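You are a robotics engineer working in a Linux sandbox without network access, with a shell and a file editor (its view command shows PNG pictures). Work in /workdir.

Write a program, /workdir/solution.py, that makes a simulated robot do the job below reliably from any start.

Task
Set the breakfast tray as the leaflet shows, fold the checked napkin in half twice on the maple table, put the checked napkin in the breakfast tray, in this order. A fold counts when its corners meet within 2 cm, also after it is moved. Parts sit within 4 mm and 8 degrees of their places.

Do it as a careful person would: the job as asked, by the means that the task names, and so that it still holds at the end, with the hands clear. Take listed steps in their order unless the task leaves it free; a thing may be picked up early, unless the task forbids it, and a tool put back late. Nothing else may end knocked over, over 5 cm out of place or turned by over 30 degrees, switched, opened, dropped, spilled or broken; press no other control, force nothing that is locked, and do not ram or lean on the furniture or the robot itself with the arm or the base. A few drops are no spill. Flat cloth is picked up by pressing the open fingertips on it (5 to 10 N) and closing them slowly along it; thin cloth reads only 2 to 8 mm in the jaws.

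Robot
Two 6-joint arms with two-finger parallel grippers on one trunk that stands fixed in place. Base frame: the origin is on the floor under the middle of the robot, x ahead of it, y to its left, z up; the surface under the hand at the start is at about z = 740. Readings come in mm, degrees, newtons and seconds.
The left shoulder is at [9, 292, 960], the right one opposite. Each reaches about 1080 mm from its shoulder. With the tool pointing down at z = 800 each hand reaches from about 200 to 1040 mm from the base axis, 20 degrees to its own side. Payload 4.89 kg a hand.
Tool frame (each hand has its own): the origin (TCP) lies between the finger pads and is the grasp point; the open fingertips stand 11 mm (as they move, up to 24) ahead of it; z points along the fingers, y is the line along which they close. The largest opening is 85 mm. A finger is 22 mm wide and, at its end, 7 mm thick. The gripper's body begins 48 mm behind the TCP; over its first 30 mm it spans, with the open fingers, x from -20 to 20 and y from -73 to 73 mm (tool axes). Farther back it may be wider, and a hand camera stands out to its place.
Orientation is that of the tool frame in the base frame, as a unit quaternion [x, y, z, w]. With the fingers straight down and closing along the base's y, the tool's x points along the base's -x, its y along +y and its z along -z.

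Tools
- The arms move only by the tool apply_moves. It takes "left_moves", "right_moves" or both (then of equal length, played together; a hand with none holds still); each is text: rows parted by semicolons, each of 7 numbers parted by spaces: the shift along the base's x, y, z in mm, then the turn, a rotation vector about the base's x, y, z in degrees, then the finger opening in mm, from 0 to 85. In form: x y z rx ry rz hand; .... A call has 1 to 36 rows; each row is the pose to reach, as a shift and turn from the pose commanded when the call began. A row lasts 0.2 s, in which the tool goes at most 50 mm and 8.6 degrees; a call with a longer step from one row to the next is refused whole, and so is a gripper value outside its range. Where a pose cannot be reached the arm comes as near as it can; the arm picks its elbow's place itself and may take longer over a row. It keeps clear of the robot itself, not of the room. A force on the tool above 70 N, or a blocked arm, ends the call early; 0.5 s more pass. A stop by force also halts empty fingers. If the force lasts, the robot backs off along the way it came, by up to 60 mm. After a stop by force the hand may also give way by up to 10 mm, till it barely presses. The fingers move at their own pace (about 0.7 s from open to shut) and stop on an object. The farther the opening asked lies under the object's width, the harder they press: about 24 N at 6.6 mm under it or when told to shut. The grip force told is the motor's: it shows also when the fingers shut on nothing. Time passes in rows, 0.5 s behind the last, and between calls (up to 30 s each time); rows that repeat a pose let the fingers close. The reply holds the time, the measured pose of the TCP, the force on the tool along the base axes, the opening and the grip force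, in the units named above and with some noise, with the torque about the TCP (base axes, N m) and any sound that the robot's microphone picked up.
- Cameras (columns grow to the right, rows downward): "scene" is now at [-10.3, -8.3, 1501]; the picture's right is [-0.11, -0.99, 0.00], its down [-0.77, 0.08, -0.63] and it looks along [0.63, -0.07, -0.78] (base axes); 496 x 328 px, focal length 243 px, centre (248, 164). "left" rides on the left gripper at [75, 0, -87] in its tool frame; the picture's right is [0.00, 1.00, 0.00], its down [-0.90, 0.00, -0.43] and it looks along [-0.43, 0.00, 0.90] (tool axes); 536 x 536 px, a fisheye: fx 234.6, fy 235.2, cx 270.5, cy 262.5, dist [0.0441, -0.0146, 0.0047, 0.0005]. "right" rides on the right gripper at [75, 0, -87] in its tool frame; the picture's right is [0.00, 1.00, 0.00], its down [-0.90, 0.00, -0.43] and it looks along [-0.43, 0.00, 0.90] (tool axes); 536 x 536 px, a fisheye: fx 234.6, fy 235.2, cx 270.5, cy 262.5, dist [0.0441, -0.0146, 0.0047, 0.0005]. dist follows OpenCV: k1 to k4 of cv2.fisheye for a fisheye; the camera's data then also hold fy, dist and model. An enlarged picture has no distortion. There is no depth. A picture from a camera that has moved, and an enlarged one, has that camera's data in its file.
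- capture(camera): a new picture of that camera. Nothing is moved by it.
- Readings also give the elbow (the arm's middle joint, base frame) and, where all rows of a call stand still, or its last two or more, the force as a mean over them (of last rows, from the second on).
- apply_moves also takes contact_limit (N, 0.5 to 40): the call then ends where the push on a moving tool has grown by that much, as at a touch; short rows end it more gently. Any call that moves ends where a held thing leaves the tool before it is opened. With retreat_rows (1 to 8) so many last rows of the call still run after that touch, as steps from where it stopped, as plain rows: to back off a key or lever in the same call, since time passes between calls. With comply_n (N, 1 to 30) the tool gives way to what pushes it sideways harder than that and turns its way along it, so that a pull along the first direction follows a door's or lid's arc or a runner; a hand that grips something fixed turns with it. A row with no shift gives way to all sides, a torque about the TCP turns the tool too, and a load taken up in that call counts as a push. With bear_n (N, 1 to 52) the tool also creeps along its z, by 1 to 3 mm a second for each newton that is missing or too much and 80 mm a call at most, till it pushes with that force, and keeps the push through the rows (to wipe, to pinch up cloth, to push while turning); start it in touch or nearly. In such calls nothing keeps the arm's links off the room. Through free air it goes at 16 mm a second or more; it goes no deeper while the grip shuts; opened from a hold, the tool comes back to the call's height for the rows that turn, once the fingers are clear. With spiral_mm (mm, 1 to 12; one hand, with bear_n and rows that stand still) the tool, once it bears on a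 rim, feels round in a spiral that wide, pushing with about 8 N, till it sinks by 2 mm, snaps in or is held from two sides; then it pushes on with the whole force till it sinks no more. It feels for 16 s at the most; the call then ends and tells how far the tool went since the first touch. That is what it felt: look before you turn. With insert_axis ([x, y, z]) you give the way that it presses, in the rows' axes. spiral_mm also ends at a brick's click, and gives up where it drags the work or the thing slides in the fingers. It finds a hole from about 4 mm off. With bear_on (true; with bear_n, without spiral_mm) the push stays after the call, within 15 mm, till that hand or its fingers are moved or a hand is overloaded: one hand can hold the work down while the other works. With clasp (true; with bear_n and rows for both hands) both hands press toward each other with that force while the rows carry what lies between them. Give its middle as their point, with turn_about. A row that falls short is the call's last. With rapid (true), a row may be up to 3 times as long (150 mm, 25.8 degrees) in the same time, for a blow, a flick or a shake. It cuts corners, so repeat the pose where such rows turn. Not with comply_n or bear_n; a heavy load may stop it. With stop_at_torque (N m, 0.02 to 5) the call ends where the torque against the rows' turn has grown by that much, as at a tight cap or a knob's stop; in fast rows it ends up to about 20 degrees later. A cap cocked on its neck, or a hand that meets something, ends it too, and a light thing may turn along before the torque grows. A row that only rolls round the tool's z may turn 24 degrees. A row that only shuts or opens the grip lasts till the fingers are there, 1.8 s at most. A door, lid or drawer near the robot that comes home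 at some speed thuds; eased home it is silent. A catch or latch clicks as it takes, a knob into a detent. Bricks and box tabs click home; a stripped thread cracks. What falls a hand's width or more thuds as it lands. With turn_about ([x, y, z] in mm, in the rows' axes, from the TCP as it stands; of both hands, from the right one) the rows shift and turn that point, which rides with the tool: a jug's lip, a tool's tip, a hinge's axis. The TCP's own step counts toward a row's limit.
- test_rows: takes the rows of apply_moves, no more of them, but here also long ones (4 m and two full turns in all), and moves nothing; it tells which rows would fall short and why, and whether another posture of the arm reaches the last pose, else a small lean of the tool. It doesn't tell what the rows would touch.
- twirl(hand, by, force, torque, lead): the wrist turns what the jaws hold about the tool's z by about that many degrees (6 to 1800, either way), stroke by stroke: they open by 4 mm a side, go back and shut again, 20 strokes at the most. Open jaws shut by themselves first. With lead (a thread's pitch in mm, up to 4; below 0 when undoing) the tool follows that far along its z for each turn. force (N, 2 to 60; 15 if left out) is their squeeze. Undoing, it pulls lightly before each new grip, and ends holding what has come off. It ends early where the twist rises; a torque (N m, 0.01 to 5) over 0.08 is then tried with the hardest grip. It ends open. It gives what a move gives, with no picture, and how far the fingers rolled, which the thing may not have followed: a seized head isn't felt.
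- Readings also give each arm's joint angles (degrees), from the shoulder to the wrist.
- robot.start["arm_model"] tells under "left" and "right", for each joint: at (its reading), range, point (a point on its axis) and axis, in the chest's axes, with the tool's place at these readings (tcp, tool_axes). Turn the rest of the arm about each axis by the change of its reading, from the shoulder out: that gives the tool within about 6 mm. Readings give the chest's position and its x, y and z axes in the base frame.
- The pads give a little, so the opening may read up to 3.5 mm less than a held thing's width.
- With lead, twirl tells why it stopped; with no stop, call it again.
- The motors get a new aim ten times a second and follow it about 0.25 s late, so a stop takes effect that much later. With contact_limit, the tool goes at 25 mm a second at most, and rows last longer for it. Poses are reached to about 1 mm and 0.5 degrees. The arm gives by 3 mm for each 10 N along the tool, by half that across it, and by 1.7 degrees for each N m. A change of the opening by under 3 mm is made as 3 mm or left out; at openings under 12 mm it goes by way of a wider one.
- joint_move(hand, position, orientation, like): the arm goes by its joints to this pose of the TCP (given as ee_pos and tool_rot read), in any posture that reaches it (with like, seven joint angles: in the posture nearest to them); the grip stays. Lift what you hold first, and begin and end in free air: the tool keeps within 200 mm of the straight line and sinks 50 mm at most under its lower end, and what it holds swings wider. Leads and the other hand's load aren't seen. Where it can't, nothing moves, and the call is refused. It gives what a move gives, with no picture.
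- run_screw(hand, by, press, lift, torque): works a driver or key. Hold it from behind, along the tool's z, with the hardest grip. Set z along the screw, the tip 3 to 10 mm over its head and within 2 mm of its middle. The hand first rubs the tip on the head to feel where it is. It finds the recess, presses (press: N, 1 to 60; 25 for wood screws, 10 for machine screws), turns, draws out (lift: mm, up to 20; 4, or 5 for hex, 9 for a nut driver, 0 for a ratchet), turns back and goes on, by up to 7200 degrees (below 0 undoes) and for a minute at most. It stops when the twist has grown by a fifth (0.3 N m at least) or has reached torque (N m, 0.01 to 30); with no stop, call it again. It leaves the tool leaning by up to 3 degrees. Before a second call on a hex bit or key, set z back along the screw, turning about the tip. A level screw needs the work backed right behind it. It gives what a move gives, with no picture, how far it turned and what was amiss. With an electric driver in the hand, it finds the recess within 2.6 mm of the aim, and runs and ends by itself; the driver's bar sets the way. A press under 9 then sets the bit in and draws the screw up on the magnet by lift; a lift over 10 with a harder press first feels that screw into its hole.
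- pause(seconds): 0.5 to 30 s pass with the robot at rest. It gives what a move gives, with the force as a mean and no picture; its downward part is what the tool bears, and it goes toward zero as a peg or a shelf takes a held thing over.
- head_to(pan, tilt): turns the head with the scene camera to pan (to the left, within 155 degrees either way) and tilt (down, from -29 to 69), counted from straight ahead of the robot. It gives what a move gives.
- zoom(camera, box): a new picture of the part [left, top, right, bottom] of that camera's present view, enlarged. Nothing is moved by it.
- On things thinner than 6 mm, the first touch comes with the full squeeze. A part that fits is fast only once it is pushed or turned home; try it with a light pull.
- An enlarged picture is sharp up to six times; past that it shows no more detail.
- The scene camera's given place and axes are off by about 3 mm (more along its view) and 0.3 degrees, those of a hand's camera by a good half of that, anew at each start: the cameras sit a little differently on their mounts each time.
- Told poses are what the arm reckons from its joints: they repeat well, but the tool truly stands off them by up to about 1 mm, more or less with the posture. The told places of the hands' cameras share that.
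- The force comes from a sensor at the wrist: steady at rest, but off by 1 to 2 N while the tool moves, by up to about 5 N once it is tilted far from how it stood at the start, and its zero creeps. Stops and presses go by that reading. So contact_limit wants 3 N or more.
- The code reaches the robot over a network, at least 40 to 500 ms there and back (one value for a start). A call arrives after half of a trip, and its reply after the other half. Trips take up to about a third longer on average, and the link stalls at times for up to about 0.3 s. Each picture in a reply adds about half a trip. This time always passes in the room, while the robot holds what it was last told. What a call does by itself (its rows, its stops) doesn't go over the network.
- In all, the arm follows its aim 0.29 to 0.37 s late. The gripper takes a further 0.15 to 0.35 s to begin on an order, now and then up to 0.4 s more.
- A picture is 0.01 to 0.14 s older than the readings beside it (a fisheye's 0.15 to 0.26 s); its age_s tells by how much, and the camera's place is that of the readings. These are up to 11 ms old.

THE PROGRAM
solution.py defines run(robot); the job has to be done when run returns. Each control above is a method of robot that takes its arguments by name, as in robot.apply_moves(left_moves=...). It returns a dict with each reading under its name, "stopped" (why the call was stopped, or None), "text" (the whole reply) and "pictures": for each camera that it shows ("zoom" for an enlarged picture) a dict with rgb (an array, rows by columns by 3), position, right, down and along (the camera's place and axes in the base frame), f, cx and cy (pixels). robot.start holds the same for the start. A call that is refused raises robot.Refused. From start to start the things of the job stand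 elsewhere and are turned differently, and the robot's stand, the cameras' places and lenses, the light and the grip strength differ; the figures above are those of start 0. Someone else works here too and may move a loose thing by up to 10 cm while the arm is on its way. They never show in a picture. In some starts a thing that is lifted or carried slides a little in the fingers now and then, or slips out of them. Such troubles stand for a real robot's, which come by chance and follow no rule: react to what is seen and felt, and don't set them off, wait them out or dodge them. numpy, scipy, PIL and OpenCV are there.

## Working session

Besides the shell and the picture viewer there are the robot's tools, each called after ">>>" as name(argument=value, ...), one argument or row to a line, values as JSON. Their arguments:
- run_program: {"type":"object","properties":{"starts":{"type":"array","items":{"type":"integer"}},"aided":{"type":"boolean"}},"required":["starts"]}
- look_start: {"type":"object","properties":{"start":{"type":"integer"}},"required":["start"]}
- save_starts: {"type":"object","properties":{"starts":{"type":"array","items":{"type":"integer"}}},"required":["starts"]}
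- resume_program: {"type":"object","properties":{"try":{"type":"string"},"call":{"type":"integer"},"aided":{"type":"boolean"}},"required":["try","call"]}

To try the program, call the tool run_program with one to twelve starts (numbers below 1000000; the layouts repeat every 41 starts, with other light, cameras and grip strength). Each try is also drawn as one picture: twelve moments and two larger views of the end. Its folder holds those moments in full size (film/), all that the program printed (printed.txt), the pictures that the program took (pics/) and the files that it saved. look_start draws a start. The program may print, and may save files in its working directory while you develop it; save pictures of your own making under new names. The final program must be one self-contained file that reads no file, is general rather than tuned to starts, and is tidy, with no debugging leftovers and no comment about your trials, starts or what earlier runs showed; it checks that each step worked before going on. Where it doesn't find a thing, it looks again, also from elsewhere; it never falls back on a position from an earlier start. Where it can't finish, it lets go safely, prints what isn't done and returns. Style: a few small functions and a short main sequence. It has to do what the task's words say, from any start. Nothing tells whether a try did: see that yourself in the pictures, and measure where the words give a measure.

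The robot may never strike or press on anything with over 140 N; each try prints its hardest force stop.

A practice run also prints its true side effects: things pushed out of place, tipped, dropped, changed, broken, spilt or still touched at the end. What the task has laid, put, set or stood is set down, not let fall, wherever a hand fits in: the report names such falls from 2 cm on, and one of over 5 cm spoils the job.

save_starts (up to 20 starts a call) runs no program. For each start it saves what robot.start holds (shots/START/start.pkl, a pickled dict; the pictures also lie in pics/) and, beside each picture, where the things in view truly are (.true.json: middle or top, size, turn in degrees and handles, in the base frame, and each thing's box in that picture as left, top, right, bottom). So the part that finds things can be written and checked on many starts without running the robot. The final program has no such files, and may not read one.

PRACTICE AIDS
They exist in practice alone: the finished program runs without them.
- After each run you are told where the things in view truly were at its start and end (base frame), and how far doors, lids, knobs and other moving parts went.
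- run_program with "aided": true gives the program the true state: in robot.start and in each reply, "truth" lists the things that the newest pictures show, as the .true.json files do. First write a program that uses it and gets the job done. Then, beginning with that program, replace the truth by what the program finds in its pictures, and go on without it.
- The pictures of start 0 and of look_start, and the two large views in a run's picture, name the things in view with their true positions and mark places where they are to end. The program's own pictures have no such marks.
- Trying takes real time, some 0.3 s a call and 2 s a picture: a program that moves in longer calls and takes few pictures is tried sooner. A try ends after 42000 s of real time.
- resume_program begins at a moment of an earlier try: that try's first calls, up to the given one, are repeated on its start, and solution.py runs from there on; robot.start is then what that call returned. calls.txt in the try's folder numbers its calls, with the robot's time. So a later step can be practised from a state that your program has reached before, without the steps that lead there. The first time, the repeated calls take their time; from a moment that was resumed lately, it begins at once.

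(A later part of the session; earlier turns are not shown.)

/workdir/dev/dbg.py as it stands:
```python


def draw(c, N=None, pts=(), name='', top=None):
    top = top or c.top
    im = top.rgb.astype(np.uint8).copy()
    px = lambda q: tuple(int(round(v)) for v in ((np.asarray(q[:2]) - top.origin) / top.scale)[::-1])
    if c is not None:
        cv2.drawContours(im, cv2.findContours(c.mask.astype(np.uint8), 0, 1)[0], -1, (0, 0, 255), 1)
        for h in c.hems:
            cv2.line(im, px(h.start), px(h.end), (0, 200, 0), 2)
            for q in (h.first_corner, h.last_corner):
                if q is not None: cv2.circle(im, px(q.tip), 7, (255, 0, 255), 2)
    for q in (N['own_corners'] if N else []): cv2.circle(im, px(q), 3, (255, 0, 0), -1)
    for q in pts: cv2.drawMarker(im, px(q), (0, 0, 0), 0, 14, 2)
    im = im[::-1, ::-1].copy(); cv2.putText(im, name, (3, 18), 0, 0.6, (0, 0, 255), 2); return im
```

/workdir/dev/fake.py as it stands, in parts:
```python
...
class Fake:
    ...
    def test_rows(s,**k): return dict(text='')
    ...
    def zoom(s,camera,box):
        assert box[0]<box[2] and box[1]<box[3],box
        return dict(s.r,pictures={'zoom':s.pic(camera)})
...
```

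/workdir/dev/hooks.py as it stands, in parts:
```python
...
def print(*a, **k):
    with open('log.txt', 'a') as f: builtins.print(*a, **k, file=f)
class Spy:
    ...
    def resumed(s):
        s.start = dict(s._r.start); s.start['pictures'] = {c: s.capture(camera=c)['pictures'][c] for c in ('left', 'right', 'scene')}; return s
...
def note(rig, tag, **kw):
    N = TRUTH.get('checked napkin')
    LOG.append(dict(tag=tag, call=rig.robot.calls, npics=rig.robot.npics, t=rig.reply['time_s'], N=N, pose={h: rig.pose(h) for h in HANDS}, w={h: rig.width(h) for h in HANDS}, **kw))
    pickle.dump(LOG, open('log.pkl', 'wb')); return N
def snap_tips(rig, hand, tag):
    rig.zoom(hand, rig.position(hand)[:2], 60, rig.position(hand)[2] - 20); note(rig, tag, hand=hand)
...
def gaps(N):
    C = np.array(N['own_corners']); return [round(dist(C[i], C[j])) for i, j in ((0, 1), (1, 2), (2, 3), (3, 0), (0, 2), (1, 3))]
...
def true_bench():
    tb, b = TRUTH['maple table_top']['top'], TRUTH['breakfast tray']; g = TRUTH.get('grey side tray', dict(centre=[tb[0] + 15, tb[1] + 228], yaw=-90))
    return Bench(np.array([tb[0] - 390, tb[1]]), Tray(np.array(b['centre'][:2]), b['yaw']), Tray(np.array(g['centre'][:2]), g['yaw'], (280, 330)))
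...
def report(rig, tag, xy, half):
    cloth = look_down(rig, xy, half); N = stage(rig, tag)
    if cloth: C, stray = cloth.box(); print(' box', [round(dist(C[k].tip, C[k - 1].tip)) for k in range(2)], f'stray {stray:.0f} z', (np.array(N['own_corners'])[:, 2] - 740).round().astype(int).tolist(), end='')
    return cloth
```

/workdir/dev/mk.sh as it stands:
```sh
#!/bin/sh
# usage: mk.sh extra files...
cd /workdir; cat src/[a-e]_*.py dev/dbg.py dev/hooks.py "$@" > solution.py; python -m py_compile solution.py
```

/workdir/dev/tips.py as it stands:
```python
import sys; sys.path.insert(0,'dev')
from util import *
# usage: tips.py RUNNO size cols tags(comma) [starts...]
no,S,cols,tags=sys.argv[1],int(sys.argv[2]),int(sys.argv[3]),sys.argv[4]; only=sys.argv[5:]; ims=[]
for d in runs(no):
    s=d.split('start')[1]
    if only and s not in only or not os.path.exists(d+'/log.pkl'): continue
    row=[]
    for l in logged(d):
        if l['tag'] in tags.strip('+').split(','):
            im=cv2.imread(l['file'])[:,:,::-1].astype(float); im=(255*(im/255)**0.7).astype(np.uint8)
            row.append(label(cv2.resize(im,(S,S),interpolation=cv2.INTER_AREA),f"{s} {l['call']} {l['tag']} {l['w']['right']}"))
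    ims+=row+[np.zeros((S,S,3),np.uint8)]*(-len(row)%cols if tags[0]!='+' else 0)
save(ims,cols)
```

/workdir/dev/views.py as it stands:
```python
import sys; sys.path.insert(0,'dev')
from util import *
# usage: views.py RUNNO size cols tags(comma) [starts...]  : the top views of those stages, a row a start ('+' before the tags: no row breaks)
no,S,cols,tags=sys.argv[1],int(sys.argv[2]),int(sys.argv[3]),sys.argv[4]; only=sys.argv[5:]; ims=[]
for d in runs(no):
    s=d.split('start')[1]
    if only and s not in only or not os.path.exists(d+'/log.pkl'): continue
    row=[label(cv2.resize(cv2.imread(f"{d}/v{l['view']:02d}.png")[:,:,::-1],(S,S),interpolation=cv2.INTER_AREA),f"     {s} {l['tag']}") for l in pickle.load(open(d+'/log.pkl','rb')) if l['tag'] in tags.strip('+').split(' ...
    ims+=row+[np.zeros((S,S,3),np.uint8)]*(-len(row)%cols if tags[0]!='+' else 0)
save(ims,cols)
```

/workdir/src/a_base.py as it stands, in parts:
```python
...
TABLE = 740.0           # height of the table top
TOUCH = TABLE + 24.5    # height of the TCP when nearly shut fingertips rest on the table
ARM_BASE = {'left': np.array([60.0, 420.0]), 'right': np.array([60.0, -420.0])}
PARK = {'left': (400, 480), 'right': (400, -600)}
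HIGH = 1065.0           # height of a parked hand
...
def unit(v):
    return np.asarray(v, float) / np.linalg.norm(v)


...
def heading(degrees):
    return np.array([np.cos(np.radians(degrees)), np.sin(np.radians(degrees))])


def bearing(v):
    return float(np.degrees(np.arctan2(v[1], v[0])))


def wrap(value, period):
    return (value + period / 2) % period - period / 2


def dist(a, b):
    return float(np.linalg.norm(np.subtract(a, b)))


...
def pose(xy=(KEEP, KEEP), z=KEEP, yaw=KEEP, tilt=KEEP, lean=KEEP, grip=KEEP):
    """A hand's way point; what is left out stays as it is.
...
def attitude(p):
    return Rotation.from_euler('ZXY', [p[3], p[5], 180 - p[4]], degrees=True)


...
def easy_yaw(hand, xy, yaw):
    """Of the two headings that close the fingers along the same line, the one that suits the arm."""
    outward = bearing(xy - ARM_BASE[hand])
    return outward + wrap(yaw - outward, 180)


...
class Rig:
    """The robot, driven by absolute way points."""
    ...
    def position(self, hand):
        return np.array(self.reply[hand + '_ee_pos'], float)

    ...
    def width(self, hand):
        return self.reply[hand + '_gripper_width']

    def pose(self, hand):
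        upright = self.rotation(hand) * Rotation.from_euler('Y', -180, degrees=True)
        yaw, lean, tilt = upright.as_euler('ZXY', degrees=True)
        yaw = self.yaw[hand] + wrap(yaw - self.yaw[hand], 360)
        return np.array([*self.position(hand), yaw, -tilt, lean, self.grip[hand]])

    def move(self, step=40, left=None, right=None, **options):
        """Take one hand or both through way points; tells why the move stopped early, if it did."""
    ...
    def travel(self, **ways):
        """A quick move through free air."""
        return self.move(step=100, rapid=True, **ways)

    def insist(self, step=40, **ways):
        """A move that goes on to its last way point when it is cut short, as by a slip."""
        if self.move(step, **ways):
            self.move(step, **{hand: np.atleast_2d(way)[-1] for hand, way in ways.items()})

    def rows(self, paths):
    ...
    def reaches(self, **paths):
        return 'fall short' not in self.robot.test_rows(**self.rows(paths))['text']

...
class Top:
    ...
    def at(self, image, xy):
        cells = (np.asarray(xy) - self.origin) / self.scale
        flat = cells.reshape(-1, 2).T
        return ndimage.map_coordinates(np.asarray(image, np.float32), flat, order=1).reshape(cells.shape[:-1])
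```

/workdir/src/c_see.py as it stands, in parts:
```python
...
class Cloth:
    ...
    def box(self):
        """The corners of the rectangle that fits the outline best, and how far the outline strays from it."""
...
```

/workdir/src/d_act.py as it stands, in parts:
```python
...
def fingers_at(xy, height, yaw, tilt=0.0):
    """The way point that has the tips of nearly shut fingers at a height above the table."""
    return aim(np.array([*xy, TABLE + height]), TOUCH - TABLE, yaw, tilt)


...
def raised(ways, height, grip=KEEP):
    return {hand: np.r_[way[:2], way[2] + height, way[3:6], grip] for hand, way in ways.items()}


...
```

View /workdir/view/b.png

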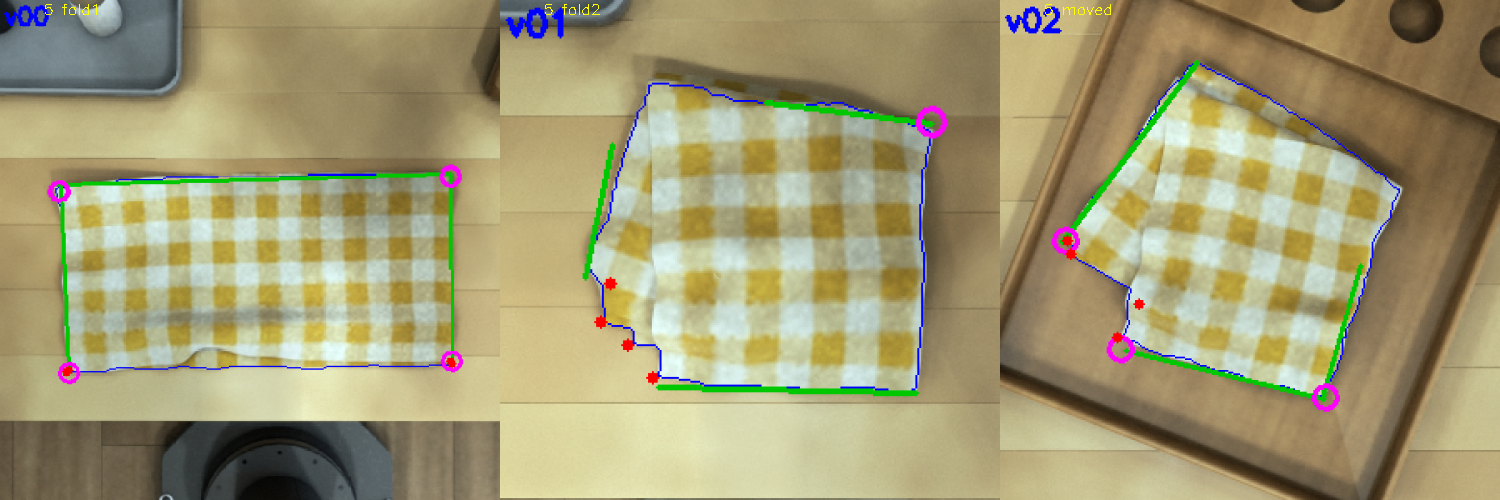

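View /workdir/view/a.png

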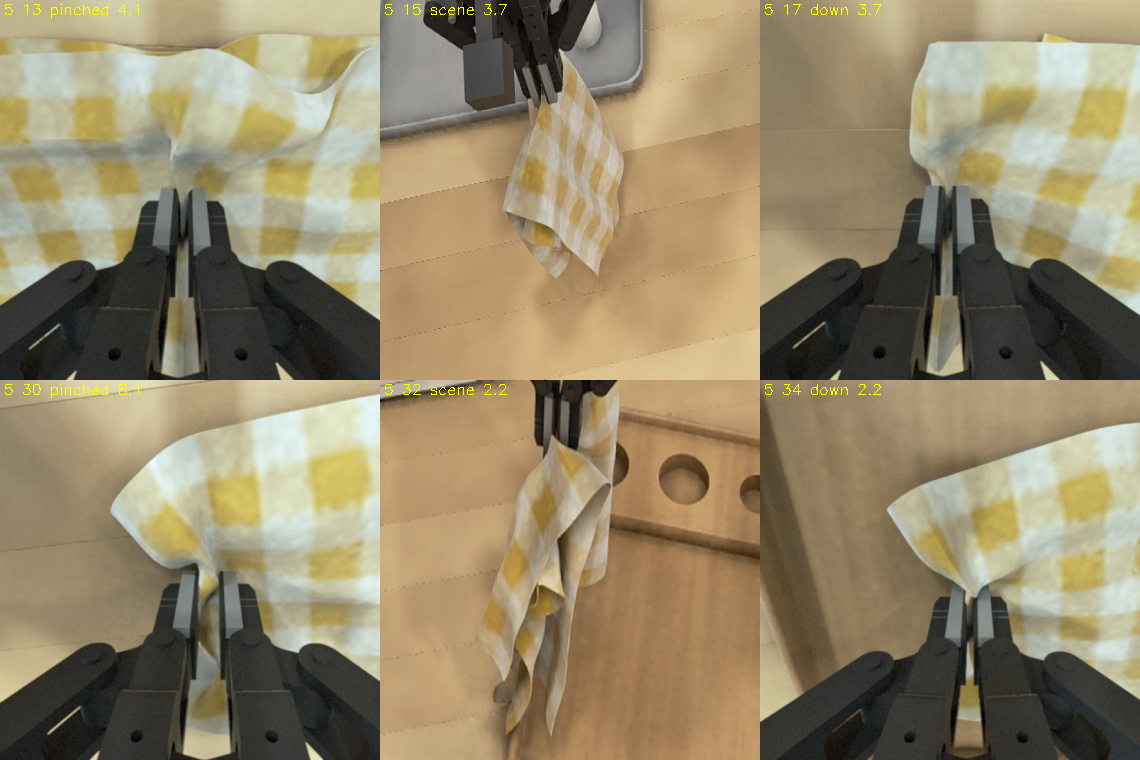

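```bash
cd /workdir
cat runs/011_start2/log.txt; echo; echo ----; cat runs/012_start5/log.txt; echo; echo ----; for s in 5 14 15 31 2; do echo "== $s"; tail -n 6 runs/010_start$s/log.txt; echo; done; cat dev/e7.py
```

```text
3517 3540

----
3621 3646

----
== 5
look v2 call 36 t 64 real 539 open 0.52 top 39 [279, 100, 218, 156, 267, 284] pinch [1.9, 1.9] [1, 0] hold 263 c2 turn 6/6 w [1.9, 1.9]
half v4 call 46 t 88 real 724 open 0.62 top 119 [296, 185, 288, 194, 355, 340] w [1.9, 1.9] seen [[28.0, 135.0], [36.0, -152.0]] true [[29.0, 135.0, 1.0], [36.0, -153.0, 1.0], [197.0, -147.0, 91.0], [200.0, 149.0, 91.0]]
fold1 v5 call 57 t 102 real 875 open 0.5 top 16 [292, 2, 291, 2, 293, 290] box [293, 145, 293, 145] stray 5 [[27.0, 139.0, 2.0], [35.0, -153.0, 2.0], [33.0, -154.0, 1.0], [28.0, 137.0, 1.0]] pinch [4.8, 1.9] [0, 1] hold 115 turn -88/-88.45158354791374 w [2.2, 1.9]
half v7 call 68 t 125 real 1161 open 0.37 top 119 [181, 81, 192, 168, 226, 204] w [2.2, 1.9] seen [[18.0, 98.0], [42.0, -80.0]] true [[40.0, -81.0, 1.0], [-1.0, -11.0, 1.0], [168.0, 76.0, 26.0], [193.0, -74.0, 98.0]]
half v9 call 73 t 134 real 1305 open 0.37 top 119 [178, 81, 192, 169, 223, 205] w [2.2, 1.9] seen [[23.0, 100.0], [46.0, -79.0]] true [[43.0, -80.0, 1.0], [2.0, -10.0, 1.0], [172.0, 77.0, 25.0], [192.0, -74.0, 99.0]]
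failed2 v10 call 81 t 143 real 1396 open 0.4 top 31 [114, 81, 201, 150, 167, 210]
== 14
look v5 call 78 t 131 real 1125 open 0.53 top 32 [287, 158, 281, 127, 323, 312] pinch [2.1, 2.1] [1, 1] hold 263 c2 turn -7/-7 w [2.1, 2.1]
half v7 call 88 t 151 real 1327 open 0.59 top 119 [288, 187, 294, 182, 345, 344] w [2.1, 2.1] seen [[43.0, 146.0], [40.0, -142.0]] true [[41.0, 147.0, 1.0], [36.0, -141.0, 2.0], [199.0, 149.0, 91.0], [199.0, -145.0, 93.0]]
fold1 v8 call 99 t 163 real 1460 open 0.51 top 15 [293, 4, 293, 9, 291, 295] box [291, 144, 291, 144] stray 2 [[34.0, 150.0, 1.0], [40.0, -143.0, 1.0], [41.0, -141.0, 4.0], [43.0, 152.0, 2.0]] pinch [2.3, 4.8] [1, 1] hold 114 turn -89/-88.86429853890667 w [2.3, 4.4]
half v10 call 110 t 185 real 1716 open 0.31 top 119 [189, 12, 184, 8, 182, 191] w [2.3, 4.4] seen [[30.0, 66.0], [34.0, -80.0]] true [[31.0, -68.0, 1.0], [39.0, -77.0, 1.0], [199.0, -76.0, 87.0], [199.0, -69.0, 91.0]]
fold2 v11 call 121 t 198 real 1918 open 0.26 top 18 [17, 12, 9, 10, 14, 17] box [149, 147, 149, 147] stray 5 carry side pinch [6.0] [1]
moved v12 call 138 t 224 real 2199 open 0.33 top 39 [137, 12, 121, 4, 125, 133] box [203, 141, 203, 141] stray 30
== 15
fold1 v7 call 62 t 95 real 833 open 0.51 top 17 [10, 288, 13, 287, 292, 284] box [292, 146, 292, 146] stray 6 [[37.0, -145.0, 1.0], [27.0, -142.0, 2.0], [18.0, 146.0, 2.0], [30.0, 142.0, 3.0]] pinch [5.5, 4.9] [1, 1] hold 116 turn -88/-88.38633605008422 w [2.9, 4.3]
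half v9 call 73 t 116 real 1064 open 0.32 top 118 [4, 186, 11, 186, 184, 189] w [2.9, 4.3] seen [[23.0, 68.0], [30.0, -72.0]] true [[35.0, -72.0, 1.0], [32.0, -69.0, 1.0], [195.0, -75.0, 91.0], [197.0, -64.0, 93.0]]
fold2 v10 call 84 t 129 real 1235 open 0.26 top 16 [4, 32, 23, 9, 29, 11] box [147, 149, 147, 149] stray 3 carry corner pinch [5.2] [1]
moved v11 call 101 t 157 real 1594 open 0.26 top 31 [34, 29, 18, 21, 5, 19] box [151, 150, 151, 150] stray 16 carry side pinch [8.4] [1]
moved v12 call 118 t 184 real 2008 open 0.25 top 28 [32, 32, 24, 25, 11, 9] box [144, 148, 144, 148] stray 15 carry drag pinch [2.9] [1] [STOP call 124: stopped in row 4 (right hand): the held thing left the tool; the comma]
moved v13 call 136 t 209 real 2188 open 0.24 top 27 [28, 31, 15, 13, 12, 16]
== 31
half v4 call 46 t 92 real 730 open 0.59 top 119 [185, 294, 190, 291, 351, 344] w [2.0, 2.0] seen [[38.0, 147.0], [32.0, -142.0]] true [[36.0, -145.0, 1.0], [35.0, 149.0, 1.0], [203.0, 142.0, 90.0], [196.0, -149.0, 94.0]]
fold1 v5 call 57 t 107 real 890 open 0.52 top 17 [8, 292, 16, 291, 293, 290] box [298, 148, 298, 148] stray 5 [[35.0, -146.0, 1.0], [27.0, -145.0, 1.0], [19.0, 147.0, 1.0], [35.0, 145.0, 2.0]] pinch [1.7, 6.4] [1, 1] hold 118 turn -89/-88.81807810318456 w [1.7, 2.0]
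half v7 call 68 t 132 real 1183 open 0.3 top 117 [4, 194, 19, 179, 192, 182] w [1.7, 2.0] seen [[50.0, 81.0], [39.0, -56.0]] true [[46.0, -56.0, 1.0], [43.0, -58.0, 1.0], [192.0, -63.0, 105.0], [205.0, -77.0, 106.0]]
fold2 v8 call 79 t 147 real 1398 open 0.27 top 24 [4, 22, 14, 14, 19, 17] box [151, 149, 151, 149] stray 3 carry side pinch [3.9] [1]
moved v9 call 96 t 180 real 1808 open 0.25 top 31 [16, 20, 12, 29, 18, 27] box [149, 149, 149, 149] stray 9 carry drag pinch [2.5] [1]
moved v10 call 113 t 209 real 2175 open 0.46 top 26 [34, 291, 20, 269, 264, 295] box [254, 146, 254, 146] stray 32
== 2
half v7 call 64 t 109 real 1023 open 0.5 top 125 [175, 181, 148, 244, 231, 279] w [2.0, 1.6] seen [None, [21.0, -129.0]] true [[106.0, 45.0, 1.0], [43.0, -122.0, 29.0], [204.0, -142.0, 95.0], [190.0, 101.0, 109.0]]
look v8 call 72 t 118 real 1115 open 0.51 top 31 [112, 180, 68, 228, 187, 242] [short: right : row 2, 3, 4 (row 2: joint 6 at its end (1 is at the shoulder); short by 18.0 mm a ] pinch [2.0, 4.0] [0, 1] hold 113 c0 turn 90/-90 w [2.0, 2.0]
look v9 call 89 t 148 real 1451 open 0.37 top 43 [113, 158, 124, 133, 217, 153] pinch [2.0, 7.2] [2, 0] [STOP call 95: stopped in row 5 (right hand): the held thing left the tool; the comma] hold 150 c1 turn 85/85 w [1.6, 0.0]
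look v10 call 105 t 174 real 1709 open 0.17 top 66 [87, 69, 123, 15, 116, 101] pinch [1.6] [1]
look v11 call 118 t 198 real 2000 open 0.31 top 41 [121, 252, 214, 160, 373, 39] pinch [1.6] [1]
look v12 call 131 t 223 real 2200 open 0.48 top 30 [190, 121, 258, 224, 307, 214]
def one_hand(rig, bench, cloth, skip):
    for spot, inward in tips(cloth):
        if not bench.free(spot, inward) or any(dist(spot, s) < 40 for s in skip) or dist(spot, ARM_BASE['right']) > 885: continue
        yaw = easy_yaw('right', spot, bearing(inward) - 90); ways = {'right': fingers_at(spot, 0, yaw)}
        rig.travel(**raised(ways, 150, GAPE)); pinch(rig, ways, 25)
        if not holding(rig, ['right']): let_go(rig, ['right']); return spot
        return trail_out(rig, bench.lane, 'right', np.sign(inward @ perp(heading(yaw))))
    print(' NO TIP'); return None
def lay_down(rig, lane, span):
    rig.insist(step=30, **together([abreast(lane + (195, 0), span, 50), abreast(lane + (172, 0), span, 14)])); let_go(rig, HANDS)
def swing(rig, bench, hold, length, variant):
    """the napkin hangs from a hold; fold it if its lower corners lie well"""
    lane = bench.lane
    for attempt in range(2):
        draw_on(rig, lane, hold.span); corners = trailing_corners(rig, lane, hold.span); N = stage(rig, 'half', corners=[c and c.tip for c in corners])
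        C = np.array(N['own_corners']) - [*lane, 740]; print(' w', [rig.width(h) for h in HANDS], 'seen', [c and (c.tip - lane).round().tolist() for c in corners], 'true', C[np.argsort(C[:, 2])].round().tolist(), end='')
        if len(holding(rig)) < 2: break
        if None not in corners and abs(dist(corners[0].tip, corners[1].tip) - length) < 11:
            middle = corners[0].tip / 2 + corners[1].tip / 2; turn = bearing(corners[0].tip - corners[1].tip) - 90
            shift = heading(turn) * GAPE / 2 * variant
            fold_back(rig, [c.tip + shift for c in corners], hold.span)
            rig.move(contact_limit=3, **{h: pose(z=TOUCH - 8) for h in HANDS}); snap_tips(rig, 'right', 'down')
            G = [0, 0] + list(np.linspace(0, GAPE, 9))
            rig.move(bear_n=PRESS, **{h: [pose(rig.position(h)[:2] - shift * g / GAPE, yaw=rig.pose(h)[3] + 0.6 * (k % 2 == 0), grip=g) for k, g in enumerate(G)] for h in HANDS})
            snap_tips(rig, 'right', 'opened'); rig.move(step=30, **{h: pose(z=TOUCH + 70) for h in HANDS})
            return True
        if attempt == 0: rig.insist(**together([abreast(lane + (150, 0), hold.span, 220), abreast(lane + (70, 0), hold.span, HANG)]))
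    lay_down(rig, lane, hold.span); return False
def carry(rig, bench, cloth, kind, target, yaws, floor):
    C, stray = cloth.box(); centre = np.mean([c.tip for c in C], 0); N = TRUTH['checked napkin']; own = np.mean(N['own_corners'], 0)[:2]
    k = int(np.argmin([dist(c.tip, own) for c in C]))
    if kind == 'drag': k = int(np.argmax([(c.tip - centre) @ (target - centre) for c in C]))
    if kind in ('corner', 'drag'): inward = unit(centre - C[k].tip); spot = C[k].tip + 38 * inward; L = 207 - 38 - 21; yaws = yaws + 45
    else:
        k = (k + 2) % 4 if kind == 'spine' else k
        k = min((k, (k - 1) % 4), key=lambda k: abs(C[k].first[1 if kind == 'spine' else 0])) if kind != 'spine' else min((k, (k - 1) % 4), key=lambda k: abs(C[k].first[0]))
        inward = C[k].second; spot = (C[k].tip + C[(k + 1) % 4].tip) / 2 + (REACH + 3) * inward; L = 146 - 31 - 21
    back = dist(spot, centre); yaw = easy_yaw('right', spot, bearing(inward) - 90); ways = {'right': fingers_at(spot, 0, yaw)}
    print(' carry', kind, end='')
    rig.travel(**raised(ways, 130, GAPE)); pinch(rig, ways, 16); snap_tips(rig, 'right', 'pinched')
    if not holding(rig, ['right']): let_go(rig, ['right']); return
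    if kind == 'drag':
        way = unit(target - centre); turn = wrap(bearing(-way) - bearing(inward), 360); end = target + back * way
        rig.insist(step=22, right=[fingers_at(spot + 35 * way, 60, yaw + turn / 2), fingers_at((spot + end) / 2, 65, yaw + turn)])
        rig.zoom('scene', (spot + end) / 2, 200); note(rig, 'scene')
        rig.insist(step=22, right=[fingers_at(end - 45 * way, 55, yaw + turn), fingers_at(end, floor + 10, yaw + turn)])
    else:
        turn = wrap(yaws - bearing(inward), 90); final = heading(bearing(inward) + turn); end = target - back * final
        rig.insist(step=30, right=[fingers_at(spot + 0.5 * L * inward, 0.7 * L, yaw), fingers_at(spot + 0.7 * L * inward, L + 45, yaw), fingers_at(end + 1.3 * L * final, L + 45, yaw + turn), pose()])
        rig.zoom('scene', rig.position('right')[:2], 130, 810); note(rig, 'scene')
        rig.insist(step=20, right=[fingers_at(end + 1.3 * L * final, floor + L + 5, yaw + turn), fingers_at(end, floor + 10, yaw + turn)])
    snap_tips(rig, 'right', 'down'); unpinch(rig, ['right'])
def run(robot):
    rig = Rig(Spy(robot)); seed = int(abs(rig.position('left')[0] * 10))
    rig.travel(**{h: pose(PARK[h], HIGH, 0, 0, 0, 85) for h in HANDS}); robot.head_to(pan=-10, tilt=50); rig.capture('scene')
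    bench = true_bench(); lane = bench.lane; variant = seed % 2; print('variant', variant, end='')
    cloth = look_down(rig, np.array(TRUTH['checked napkin']['centre'][:2]), 150); stage(rig, 'heap'); skip = []; heap = True
    while True:
        if cloth is None or rig.reply['time_s'] > 215: return
        for hold in [] if heap else holds(cloth)[:14]:
            turn = take(rig, bench, hold)
            if turn is None: continue
            print(f' hold {hold.span:.0f} c{hold.corners} turn {hold.turn:.0f}/{turn:.0f} w', [rig.width(h) for h in HANDS], end=''); skip = []; folded = False
            hands = holding(rig)
            if len(hands) == 1: trail_out(rig, lane, hands[0], 1 if hands[0] == 'right' else -1)
            elif not hands: let_go(rig, HANDS)
            elif hold.corners == 2 and turn == hold.turn: folded = swing(rig, bench, hold, SIDE, variant)
            else: draw_on(rig, lane, hold.span); lay_down(rig, lane, hold.span)
            break
        else:
            left = one_hand(rig, bench, cloth, skip); skip = skip[-1:] + [left] if left is not None else []; folded = False
            heap = heap and (left is None or dist(left, cloth.centre) < 170)
        if folded: break
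        cloth = look_down(rig, cloth.centre if heap else lane + (125, 0), 150 if heap else 250); stage(rig, 'look')
    cloth = look_down(rig, lane + (120, 0), 190); N = stage(rig, 'fold1'); C, stray = cloth.box()
    print(' box', [round(dist(C[k].tip, C[k - 1].tip)) for k in range(4)], f'stray {stray:.0f}', (np.array(N['own_corners']) - [*lane, 740]).round().tolist(), end='')
    k = int(np.argmax([-c.first[0] for c in C])); a, b = C[k], C[(k + 1) % 4]; width = dist(a.tip, b.tip)
    hold = corner_hold(a, b, width); turn = take(rig, bench, hold)
    print(f' hold {hold.span:.0f} turn {hold.turn:.0f}/{turn} w', [rig.width(h) for h in HANDS], end='')
    if turn is None or not holding(rig): return
    rig.zoom('scene', lane + (70, 0), 170, 900); note(rig, 'scene')
    if not swing(rig, bench, hold, width, variant): look_down(rig, lane + (120, 0), 190); stage(rig, 'failed2'); return
    cloth = look_down(rig, lane + (120, 0), 130); N = stage(rig, 'fold2')
    kinds = ['corner', 'side', 'drag', 'spine']
    for n in range(4):
        C, stray = cloth.box(); print(' box', [round(dist(C[k].tip, C[k - 1].tip)) for k in range(4)], f'stray {stray:.0f}', end='')
        if (n and (stray > 25 or max(gaps(N)) > 45)) or (n > 1 and rig.reply['time_s'] > 270): break
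        target, yaws, floor = (bench.tray.at(0, -39), bench.tray.yaw, 5) if n % 2 == 0 else (lane + (130, -60), 0, 0)
        carry(rig, bench, cloth, kinds[(seed // 2 + n) % 4], target, yaws, floor)
        cloth = look_down(rig, target, 150); N = stage(rig, 'moved')
        if cloth is None: return
```

```bash
cd /workdir && cat > dev/e9.py <<'E'
def corners(rig, xy):
    rig.zoom('scene', xy, 130); return np.array(TRUTH['checked napkin']['own_corners'])
def run(robot):
    rig = Rig(Spy(robot).resumed()); bench = true_bench(); lane = bench.lane
    C = corners(rig, lane); print('start', (C - [*lane, 740]).round(1).tolist())
    centre = np.array(TRUTH['checked napkin']['centre'][:2]); out = unit(C[:, :2].mean(0) - centre); yaw = easy_yaw('right', centre, bearing(out) + 90)
    for force, speed in ((10, 4), (7, 12), (3, 4), (20, 12), (10, 50)):
        spot = C[:, :2].mean(0) - 48 * out; ways = {'right': fingers_at(spot, 0, yaw)}
        rig.move(**raised(ways, 45, 14)); rig.move(**raised(ways, 12)); rig.move(contact_limit=3, **raised(ways, -12))
        n = max(1, int(14 / speed / 0.2)); here = rig.position('right')[:2]; C0 = corners(rig, lane)
        rig.move(bear_n=force, right=[pose(here)] * 4 + [pose(here + out * 14 * (k + 1) / n) for k in range(n)])
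        f = rig.reply['right_ft_force']; went = rig.position('right') - [*here, 740]; C1 = corners(rig, lane)
        rig.move(right=pose(z=TOUCH + 45)); C = corners(rig, lane)
        print(f'F {force} v {speed} force', f, 'went', went.round(1), 'along', ((C1 - C0)[:, :2] @ out).round(1), 'after', ((C - C0)[:, :2] @ out).round(1), 'z', (C1[:, 2] - 740).round(1), 'real', round(time.time() - T0))
    report(rig, 'end', lane + (100, 0), 130)
E
dev/mk.sh dev/e9.py
```

```text
(no output)
```

>>> resume_program(
  try="010_start14",
  call=121,
  aided=true,
)

```text
start 14: the program ran to its end; ended at 247 s after 49 calls; force stops 1, the hardest at 104 N; side effects: none; picture: runs/014_start14/film.png
truly, at the start (base frame, mm): breakfast tray middle [724.0, -459.0, 751.0], turned -90.0 degrees; egg cup middle [720.0, 88.0, 766.0], turned -88.0 degrees; boiled egg middle [830.0, 93.0, 772.0], turned -88.0 degrees; egg cup middle [723.0, 8.0, 766.0], turned -88.0 degrees; boiled egg middle [833.0, 14.0, 772.0], turned -88.0 degrees; small salt shaker middle [638.0, 4.0, 772.0], turned -88.0 degrees; small pepper shaker middle [635.0, 84.0, 772.0], turned -88.0 degrees; checked napkin middle [729.0, -212.0, 761.0], its own corners [[799.0, -171.0, 755.0], [744.0, -270.0, 741.0], [763.0, -306.0, 741.0], [676.0, -119.0, 743.0]], 21% lying open; maple table top [722.0, -140.0, 740.0], turned -90.0 degrees; breakfast tray top [685.0, -459.0, 745.0], turned -90.0 degrees; grey side tray middle [740.0, 88.0, 749.0], turned -88.0 degrees
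truly, at the end (base frame, mm): breakfast tray middle [724.0, -459.0, 751.0], turned -90.0 degrees; egg cup middle [720.0, 88.0, 766.0], turned -88.0 degrees; boiled egg middle [830.0, 93.0, 772.0], turned -88.0 degrees; egg cup middle [723.0, 8.0, 766.0], turned -88.0 degrees; boiled egg middle [833.0, 14.0, 772.0], turned -88.0 degrees; small salt shaker middle [638.0, 4.0, 772.0], turned -88.0 degrees; small pepper shaker middle [635.0, 84.0, 772.0], turned -88.0 degrees; checked napkin middle [402.0, -133.0, 744.0], its own corners [[341.0, -212.0, 747.0], [332.0, -199.0, 741.0], [341.0, -207.0, 741.0], [340.0, -209.0, 748.0]], 26% lying open; maple table top [722.0, -140.0, 740.0], turned -90.0 degrees; breakfast tray top [685.0, -459.0, 745.0], turned -90.0 degrees; grey side tray middle [740.0, 88.0, 749.0], turned -88.0 degrees; teal t-shirt middle [705.0, 400.0, 777.0], its own corners (two of the hem, then the upper outer ends) [[623.0, 390.0, 746.0], [693.0, 404.0, 745.0], [752.0, 302.0, 745.0], [647.0, 474.0, 745.0]], the middle of its top edge [794.0, 374.0, 746.0], 20% lying open; small white wash tub middle [707.0, 385.0, 782.0], turned -90.0 degrees
```

```bash
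cd /workdir && cat runs/014_start14/log.txt
```

```text
start [[45.0, -69.0, 8.0], [30.0, -70.0, 1.0], [38.0, -79.0, 1.0], [42.0, -79.0, 9.0]]
F 10 v 4 force [2.0, 2.5, 10.0] went [-7.1 -9.3 27.2] along [7.9 7.2 6.4 7.9] after [12.8 10.   8.6 12. ] z [11.  1.  1. 11.] real 2170
F 7 v 12 force [1.7, 2.6, 7.7] went [-8.3 -9.9 27.2] along [8.6 8.6 8.6 8.6] after [13.4 10.6 10.6 12.7] z [12.  2.  1. 11.] real 2253
F 3 v 4 force [0.8, 1.4, 2.5] went [ -8.2 -10.4  27.7] along [12.8 12.8 12.8 12.8] after [14.2 12.1 12.8 13.4] z [11.  2.  1. 10.] real 2378
 [STOP call 33: stopped in row 5 (right hand): the force on the tool passed its limit ]F 20 v 12 force [-1.3, 1.1, 7.7] went [ 0.4  0.5 27.6] along [2.1 0.7 1.3 0. ] after [2.1 0.7 1.3 1.4] z [ 9.  1.  1. 10.] real 2497
F 10 v 50 force [1.6, 1.8, 8.9] went [ -8.  -10.2  27. ] along [7.9 9.2 9.3 8.6] after [11.4 10.6 10.7 11.3] z [10.  2.  1. 10.] real 2615

end v0 call 49 t 246 real 2638 open 0.26 top 17 [17, 12, 7, 3, 8, 15] box [151, 147] stray 4 z [7, 1, 1, 8]
```

```bash
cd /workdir
cat > dev/e10.py <<'E'
import re
def run(robot):
    rig = Rig(Spy(robot).resumed()); r = robot
    rig.travel(left=pose(PARK['left'], HIGH, 0, 0, 0), right=pose((450, -200), 950, 0, 0, 0, 60))
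    for phi in (50, 70):
      for side in (1, -1):
        print('phi', phi, 'camera', 'left' if side > 0 else 'right')
        for a in (-60, -45, -25, 0, 25, 45, 60):
            row = []
            for y in (-300, -200, -100, 0, 100, 200):
                yaw = a - 90 * side; tip = np.array([321, y, 743.0]); steps = []
                for back, up, lean in ((0, 200, 0), (20, 120, phi / 2), (60, 60, phi), (60, 0, phi), (0, 0, phi)):
                    way = pose(tip[:2] - back * heading(a), tip[2] + up, yaw, 0, side * lean, 60); way[:3] -= attitude(way).apply([0, 0, 24.5]); steps.append(way)
                text = r.test_rows(**rig.rows({'right': steps}))['text']
                m = re.search(r'row (\d)[^(]*\(row \d: ([^;(]*)', text)
                row.append('ok' if 'fall short' not in text else (m.group(1) + ' ' + m.group(2)[:22] if m else text[:25]))
                if 'fall short' in text: open('texts.txt', 'a').write(f'{phi} {side} {a} {y} {text}\n')
            print(f'{a:4d} ' + '|'.join(f'{v:24s}' for v in row))
E
dev/mk.sh dev/e10.py
```

```text
(no output)
```

>>> resume_program(
  try="010_start14",
  call=121,
  aided=true,
)

```text
start 14: the program ran to its end; ended at 231 s after 172 calls; force stops 0; side effects: none; picture: runs/015_start14/film.png
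truly, at the start (base frame, mm): breakfast tray middle [724.0, -459.0, 751.0], turned -90.0 degrees; egg cup middle [720.0, 88.0, 766.0], turned -88.0 degrees; boiled egg middle [830.0, 93.0, 772.0], turned -88.0 degrees; egg cup middle [723.0, 8.0, 766.0], turned -88.0 degrees; boiled egg middle [833.0, 14.0, 772.0], turned -88.0 degrees; small salt shaker middle [638.0, 4.0, 772.0], turned -88.0 degrees; small pepper shaker middle [635.0, 84.0, 772.0], turned -88.0 degrees; checked napkin middle [729.0, -212.0, 761.0], its own corners [[799.0, -171.0, 755.0], [744.0, -270.0, 741.0], [763.0, -306.0, 741.0], [676.0, -119.0, 743.0]], 21% lying open; maple table top [722.0, -140.0, 740.0], turned -90.0 degrees; breakfast tray top [685.0, -459.0, 745.0], turned -90.0 degrees; grey side tray middle [740.0, 88.0, 749.0], turned -88.0 degrees
truly, at the end (base frame, mm): breakfast tray middle [724.0, -459.0, 751.0], turned -90.0 degrees; egg cup middle [720.0, 88.0, 766.0], turned -88.0 degrees; boiled egg middle [830.0, 93.0, 772.0], turned -88.0 degrees; egg cup middle [723.0, 8.0, 766.0], turned -88.0 degrees; boiled egg middle [833.0, 14.0, 772.0], turned -88.0 degrees; small salt shaker middle [638.0, 4.0, 772.0], turned -88.0 degrees; small pepper shaker middle [635.0, 84.0, 772.0], turned -88.0 degrees; checked napkin middle [431.0, -99.0, 745.0], its own corners [[377.0, -164.0, 748.0], [362.0, -165.0, 741.0], [370.0, -174.0, 741.0], [374.0, -174.0, 749.0]], 26% lying open; maple table top [722.0, -140.0, 740.0], turned -90.0 degrees; breakfast tray top [685.0, -459.0, 745.0], turned -90.0 degrees; teal t-shirt middle [705.0, 400.0, 777.0], its own corners (two of the hem, then the upper outer ends) [[623.0, 390.0, 746.0], [693.0, 404.0, 745.0], [752.0, 302.0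, 745.0], [647.0, 474.0, 745.0]], the middle of its top edge [794.0, 374.0, 746.0], 20% lying open; small white wash tub middle [707.0, 385.0, 782.0], turned -90.0 degrees
```

```bash
cd /workdir && cat runs/015_start14/log.txt; shuf -n 4 runs/015_start14/texts.txt | cut -c1-500
```

```text
phi 50 camera left
 -60 3 joint 6 at its end    |2 joint 6 at its end    |1 joint 6 at its end    |1 joint 6 at its end    |1 joint 6 at its end    |1 joint 6 at its end    
 -45 3 joint 6 at its end    |3 joint 6 at its end    |2 joint 6 at its end    |1 joint 6 at its end    |1 joint 6 at its end    |1 joint 6 at its end    
 -25 2 the arm would meet the|4 the arm would meet the|3 joint 6 at its end    |3 joint 6 at its end    |2 joint 6 at its end    |2 joint 6 at its end    
   0 2 the arm would meet the|3 the arm would meet the|4 the arm would meet the|4 the arm would meet the|4 the arm would meet the|3 the arm would meet the
  25 2 the arm would meet the|2 the arm would meet the|3 the arm would meet the|4 the arm would meet the|4 the arm would meet the|3 the arm would meet the
  45 2 the arm would meet the|2 the arm would meet the|3 the arm would meet the|3 the arm would meet the|4 the arm would meet the|4 the arm would meet the
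  60 2 the arm would meet the|3 the arm would meet the|3 the arm would meet the|3 the arm would meet the|4 the arm would meet the|4 the arm would meet the
phi 50 camera right
 -60 ok                      |ok                      |ok                      |3 the arm would meet the|3 the arm would meet the|3 the arm would meet the
 -45 ok                      |ok                      |ok                      |3 the arm would meet the|3 the arm would meet the|3 the arm would meet the
 -25 2 the arm would meet the|4 the arm would meet the|4 the arm would meet the|4 the arm would meet the|3 the arm would meet the|3 the arm would meet the
   0 2 the arm would meet the|3 the arm would meet the|4 the arm would meet the|4 the arm would meet the|4 the arm would meet the|3 the arm would meet the
  25 2 the arm would meet the|2 the arm would meet the|3 the arm would meet the|4 the arm would meet the|4 the arm would meet the|4 the arm would meet the
  45 2 the arm would meet the|2 the arm would meet the|3 the arm would meet the|3 the arm would meet the|4 the arm would meet the|4 the arm would meet the
  60 2 joint 6 at its end    |2 the arm would meet the|3 the arm would meet the|3 the arm would meet the|4 the arm would meet the|4 the arm would meet the
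phi 70 camera left
 -60 2 joint 6 at its end    |2 joint 6 at its end    |1 joint 6 at its end    |1 joint 6 at its end    |1 joint 6 at its end    |1 joint 6 at its end    
 -45 3 joint 6 at its end    |2 joint 6 at its end    |2 joint 6 at its end    |1 joint 6 at its end    |1 joint 6 at its end    |1 joint 6 at its end    
 -25 2 the arm would meet the|3 joint 6 at its end    |3 joint 6 at its end    |2 joint 6 at its end    |2 joint 6 at its end    |2 joint 6 at its end    
   0 2 the arm would meet the|2 the arm would meet the|3 the arm would meet the|3 the arm would meet the|3 the arm would meet the|2 the arm would meet the
  25 2 the arm would meet the|2 the arm would meet the|3 the arm would meet the|3 the arm would meet the|3 the arm would meet the|2 the arm would meet the
  45 2 the arm would meet the|2 the arm would meet the|2 the arm would meet the|3 the arm would meet the|3 the arm would meet the|3 the arm would meet the
  60 2 the arm would meet the|2 the arm would meet the|2 the arm would meet the|3 the arm would meet the|3 the arm would meet the|3 the arm would meet the
phi 70 camera right
 -60 4 the arm would meet the|4 the arm would meet the|4 the arm would meet the|3 the arm would meet the|3 the arm would meet the|3 the arm would meet the
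 -45 3 the arm would meet the|3 the arm would meet the|4 the arm would meet the|3 the arm would meet the|3 the arm would meet the|2 the arm would meet the
 -25 2 the arm would meet the|3 the arm would meet the|3 the arm would meet the|3 the arm would meet the|3 the arm would meet the|2 the arm would meet the
   0 2 the arm would meet the|2 the arm would meet the|3 the arm would meet the|3 the arm would meet the|3 the arm would meet the|2 the arm would meet the
  25 2 the arm would meet the|2 the arm would meet the|3 the arm would meet the|3 the arm would meet the|3 the arm would meet the|3 the arm would meet the
  45 2 the arm would meet the|2 the arm would meet the|2 the arm would meet the|3 the arm would meet the|3 the arm would meet the|3 the arm would meet the
  60 2 joint 6 at its end    |2 the arm would meet the|2 the arm would meet the|3 the arm would meet the|3 the arm would meet the|3 the arm would meet the
70 -1 60 0 right hand would fall short: row 3, 4, 5 (row 3: the arm would meet the robot's body; short by 49.0 mm and 26.0 degrees; another posture of the arm reaches the last pose)
70 -1 -45 -200 right hand would fall short: row 3, 4, 5 (row 3: the arm would meet the robot's body; short by 5.0 mm and 2.0 degrees; no clear posture reaches the last pose from here; it does with the tool turned by [-4.0, 4.0, -14.0] degrees about the base axes)
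50 -1 0 0 right hand would fall short: row 4, 5 (row 4: the arm would meet the robot's body; short by 60.0 mm and 0.0 degrees; another posture of the arm reaches the last pose)
50 1 60 -100 right hand would fall short: row 3, 4, 5 (row 3: the arm would meet the robot's body; short by 65.0 mm and 20.0 degrees; no clear posture reaches the last pose from here; it does with the tool turned by [13.0, -8.0, 0.0] degrees about the base axes)
```

```bash
cd /workdir
cat > dev/e11.py <<'E'
def corners(rig, xy):
    rig.zoom('scene', xy, 130); return np.array(TRUTH['checked napkin']['own_corners'])
def slide(rig, spot, yaw, end, turn=0.0, gape=70, force=4):
    ways = {'right': fingers_at(spot, 0, yaw)}
    rig.travel(**raised(ways, 90, gape)); rig.move(**raised(ways, 14)); rig.move(contact_limit=3, **raised(ways, -16))
    n = int(max(dist(spot, end) / 10, abs(turn) / 6)) + 1
    rig.move(bear_n=force, right=[pose(spot)] * 2 + [pose(spot + (end - spot) * (k + 1) / n, yaw=yaw + turn * (k + 1) / n) for k in range(n)])
    rig.move(step=30, right=pose(z=TOUCH + 60))
def ahead(opening): return float(np.interp(opening, (0, 41, 60, 85), (24.5, 23.5, 20.5, 11)))
def scoop_way(xy, height, a, phi, gape):
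    """the inner edge of the lower fingertip at xy, height"""
    way = pose(xy, TABLE + height, a + 90, 0, -phi, gape); R = attitude(way); y = R.apply([0, 1, 0]); y *= np.sign(y[2])
    way[:3] += y * gape / 2 - R.apply([0, 0, ahead(gape)]); return way
def run(robot):
    rig = Rig(Spy(robot).resumed()); bench = true_bench(); lane = bench.lane; edge = bench.front[0]
    cloth = report(rig, 'fold2', lane + (120, 0), 130); C, _ = cloth.box(); centre = np.mean([c.tip for c in C], 0)
    slide(rig, centre, 45, centre + (0, -60), -90 - wrap(bearing(C[0].first), 90), 80)
    cloth = report(rig, 'turned', centre + (0, -60), 130); C, _ = cloth.box(); c = max(C, key=lambda c: c.tip @ (-1, 1))
    spot = c.tip + 60 * c.second + 73 * c.first; skew = wrap(bearing(c.second), 360)
    slide(rig, spot, bearing(c.second), np.array([edge - 30 + 60, -190 - 73]), -skew)
    cloth = report(rig, 'slid', np.array([edge + 45, -263]), 130); N = np.array(TRUTH['checked napkin']['own_corners']); print(' rel', (N - [edge, 0, 740]).round().tolist(), end='')
    tip = N[:, :2].mean(0); a = -48; spot = tip + heading(a) * (edge - 12 - tip[0]) / heading(a)[0]
    for phi in (60, 55, 50):
        steps = [scoop_way(spot, 110, a, 0, 75), scoop_way(spot - 20 * heading(a), 50, a, phi, 75), scoop_way(spot - 42 * heading(a), 10, a, phi, 75), scoop_way(spot - 42 * heading(a), -30, a, phi, 75), scoop_way(spot, -36, a, phi, 75)]
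        if rig.reaches(right=steps): break
    print(' phi', phi, end=''); rig.travel(right=steps[:2]); rig.move(step=25, right=steps[2:])
    rig.zoom('right', spot, 60, 745); note(rig, 'tips'); rig.zoom('scene', spot, 90); note(rig, 'tips')
    rig.move(right=[scoop_way(spot, h, a, phi, g) for h, g in zip(np.linspace(-36, 6, 7), (75, 68, 61, 54, 47, 40, 33))] + [scoop_way(spot, 6, a, phi, g) for g in (22, 11, 0)])
    rig.zoom('right', spot, 60, 745); note(rig, 'tips'); print(' gripped', rig.width('right'), gaps(TRUTH['checked napkin']), (np.array(TRUTH['checked napkin']['own_corners']) - [*spot, 740]).round().tolist(), end='')
    rig.insist(step=25, right=[scoop_way(spot + 25 * heading(a), 70, a, phi * 0.7, 0), fingers_at(spot + 110 * heading(a), 200, a + 90), pose(z=TOUCH + 300)])
    print(' lifted', rig.width('right'), end=''); rig.zoom('scene', rig.position('right')[:2], 130, 940); note(rig, 'tips')
    tray = bench.tray; centre = tray.at(0, -39); L = 207 - 27
    trailing = min((unit(tray.at(u, 1) - tray.at(0, 0)) for u in (-1, 1)), key=lambda v: abs(wrap(bearing(v) + 90 - bearing(centre - ARM_BASE['right']), 180)))
    yaw = easy_yaw('right', centre, bearing(trailing) + 90); end = centre - (104 - 24) * trailing; start = end + 1.15 * L * trailing
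    rig.insist(step=30, right=[fingers_at(start, 300, yaw), fingers_at(start, L + 20, yaw), pose(), pose()]); rig.zoom('scene', start, 130, 840); note(rig, 'tips')
    rig.insist(step=20, right=[fingers_at(start, L + 8, yaw), fingers_at(end + 0.3 * L * trailing, 5 + 0.25 * L, yaw), fingers_at(end, 5 + 9, yaw)])
    snap_tips(rig, 'right', 'tips'); print(' down', rig.width('right'), gaps(TRUTH['checked napkin']), end='')
    rig.move(right=pose(grip=16)); rig.move(step=12, right=[fingers_at(end - 25 * trailing, 14, yaw), fingers_at(end - 38 * trailing, 32, yaw)]); rig.move(right=pose(z=TOUCH + 90))
    report(rig, 'moved', centre, 150)
E
dev/mk.sh dev/e11.py
```

```text
(no output)
```

>>> resume_program(
  try="010_start14",
  call=121,
  aided=true,
)

```text
start 14: the program ran to its end; ended at 256 s after 50 calls; force stops 1, the hardest at 90 N; side effects: none; picture: runs/016_start14/film.png
truly, at the start (base frame, mm): breakfast tray middle [724.0, -459.0, 751.0], turned -90.0 degrees; egg cup middle [720.0, 88.0, 766.0], turned -88.0 degrees; boiled egg middle [830.0, 93.0, 772.0], turned -88.0 degrees; egg cup middle [723.0, 8.0, 766.0], turned -88.0 degrees; boiled egg middle [833.0, 14.0, 772.0], turned -88.0 degrees; small salt shaker middle [638.0, 4.0, 772.0], turned -88.0 degrees; small pepper shaker middle [635.0, 84.0, 772.0], turned -88.0 degrees; checked napkin middle [729.0, -212.0, 761.0], its own corners [[799.0, -171.0, 755.0], [744.0, -270.0, 741.0], [763.0, -306.0, 741.0], [676.0, -119.0, 743.0]], 21% lying open; maple table top [722.0, -140.0, 740.0], turned -90.0 degrees; breakfast tray top [685.0, -459.0, 745.0], turned -90.0 degrees; grey side tray middle [740.0, 88.0, 749.0], turned -88.0 degrees
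truly, at the end (base frame, mm): breakfast tray middle [724.0, -459.0, 751.0], turned -90.0 degrees; egg cup middle [720.0, 88.0, 766.0], turned -88.0 degrees; boiled egg middle [830.0, 93.0, 772.0], turned -88.0 degrees; egg cup middle [723.0, 8.0, 766.0], turned -88.0 degrees; boiled egg middle [833.0, 14.0, 772.0], turned -88.0 degrees; small salt shaker middle [638.0, 4.0, 772.0], turned -88.0 degrees; small pepper shaker middle [635.0, 84.0, 772.0], turned -88.0 degrees; checked napkin middle [665.0, -478.0, 749.0], its own corners [[598.0, -552.0, 747.0], [621.0, -557.0, 750.0], [616.0, -547.0, 755.0], [597.0, -555.0, 746.0]], 27% lying open; maple table top [722.0, -140.0, 740.0], turned -90.0 degrees; breakfast tray top [685.0, -459.0, 745.0], turned -90.0 degrees; breakfast tray leaflet middle [1027.0, -220.0, 873.0], turned -90.0 degrees; teal t-shirt middle [705.0, 400.0, 777.0], its own corners (two of the hem, then the upper outer ends) [[623.0, 390.0, 746.0], [693.0, 404.0, 745.0], [752.0, 302.0, 745.0], [647.0, 474.0, 745.0]], the middle of its top edge [794.0, 374.0, 746.0], 20% lying open; small white wash tub middle [707.0, 385.0, 782.0], turned -90.0 degrees
```

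```bash
cd /workdir && cat runs/016_start14/log.txt; python dev/views.py 016 400 4 fold2,turned,slid,moved && cp view/a.png view/b.png && python dev/tips.py 016 400 3 tips
```

```text
fold2 v0 call 8 t 200 real 22 open 0.26 top 18 [17, 12, 9, 10, 14, 17] box [149, 147] stray 5 z [8, 1, 1, 9]
turned v1 call 18 t 214 real 111 open 0.27 top 17 [17, 12, 9, 11, 15, 17] box [148, 149] stray 5 z [8, 1, 1, 9]
slid v2 call 28 t 226 real 201 open 0.26 top 16 [17, 14, 25, 7, 22, 21] box [149, 149] stray 5 z [13, 1, -9, 15] rel [[-23.0, -193.0, 13.0], [-19.0, -181.0, 1.0], [-25.0, -189.0, -9.0], [-30.0, -193.0, 15.0]] [short: right : row 4 (row 4: the arm would meet the robot's body; short by 11.0 mm and 0.0 degre ] phi 55 [STOP call 35: stopped in row 7 (right hand): the force on the tool passed its limit ] gripped 44.4 [19, 14, 16, 3, 17, 16] [[-22.0, 11.0, 5.0], [-7.0, 22.0, 1.0], [-13.0, 14.0, -9.0], [-20.0, 13.0, 5.0]] lifted 3.2 down 3.2 [20, 11, 10, 3, 13, 17]
moved v3 call 50 t 255 real 454 open 0.27 top 25 [24, 12, 22, 3, 20, 24] box [147, 158] stray 10 z [7, 10, 15, 6]
```

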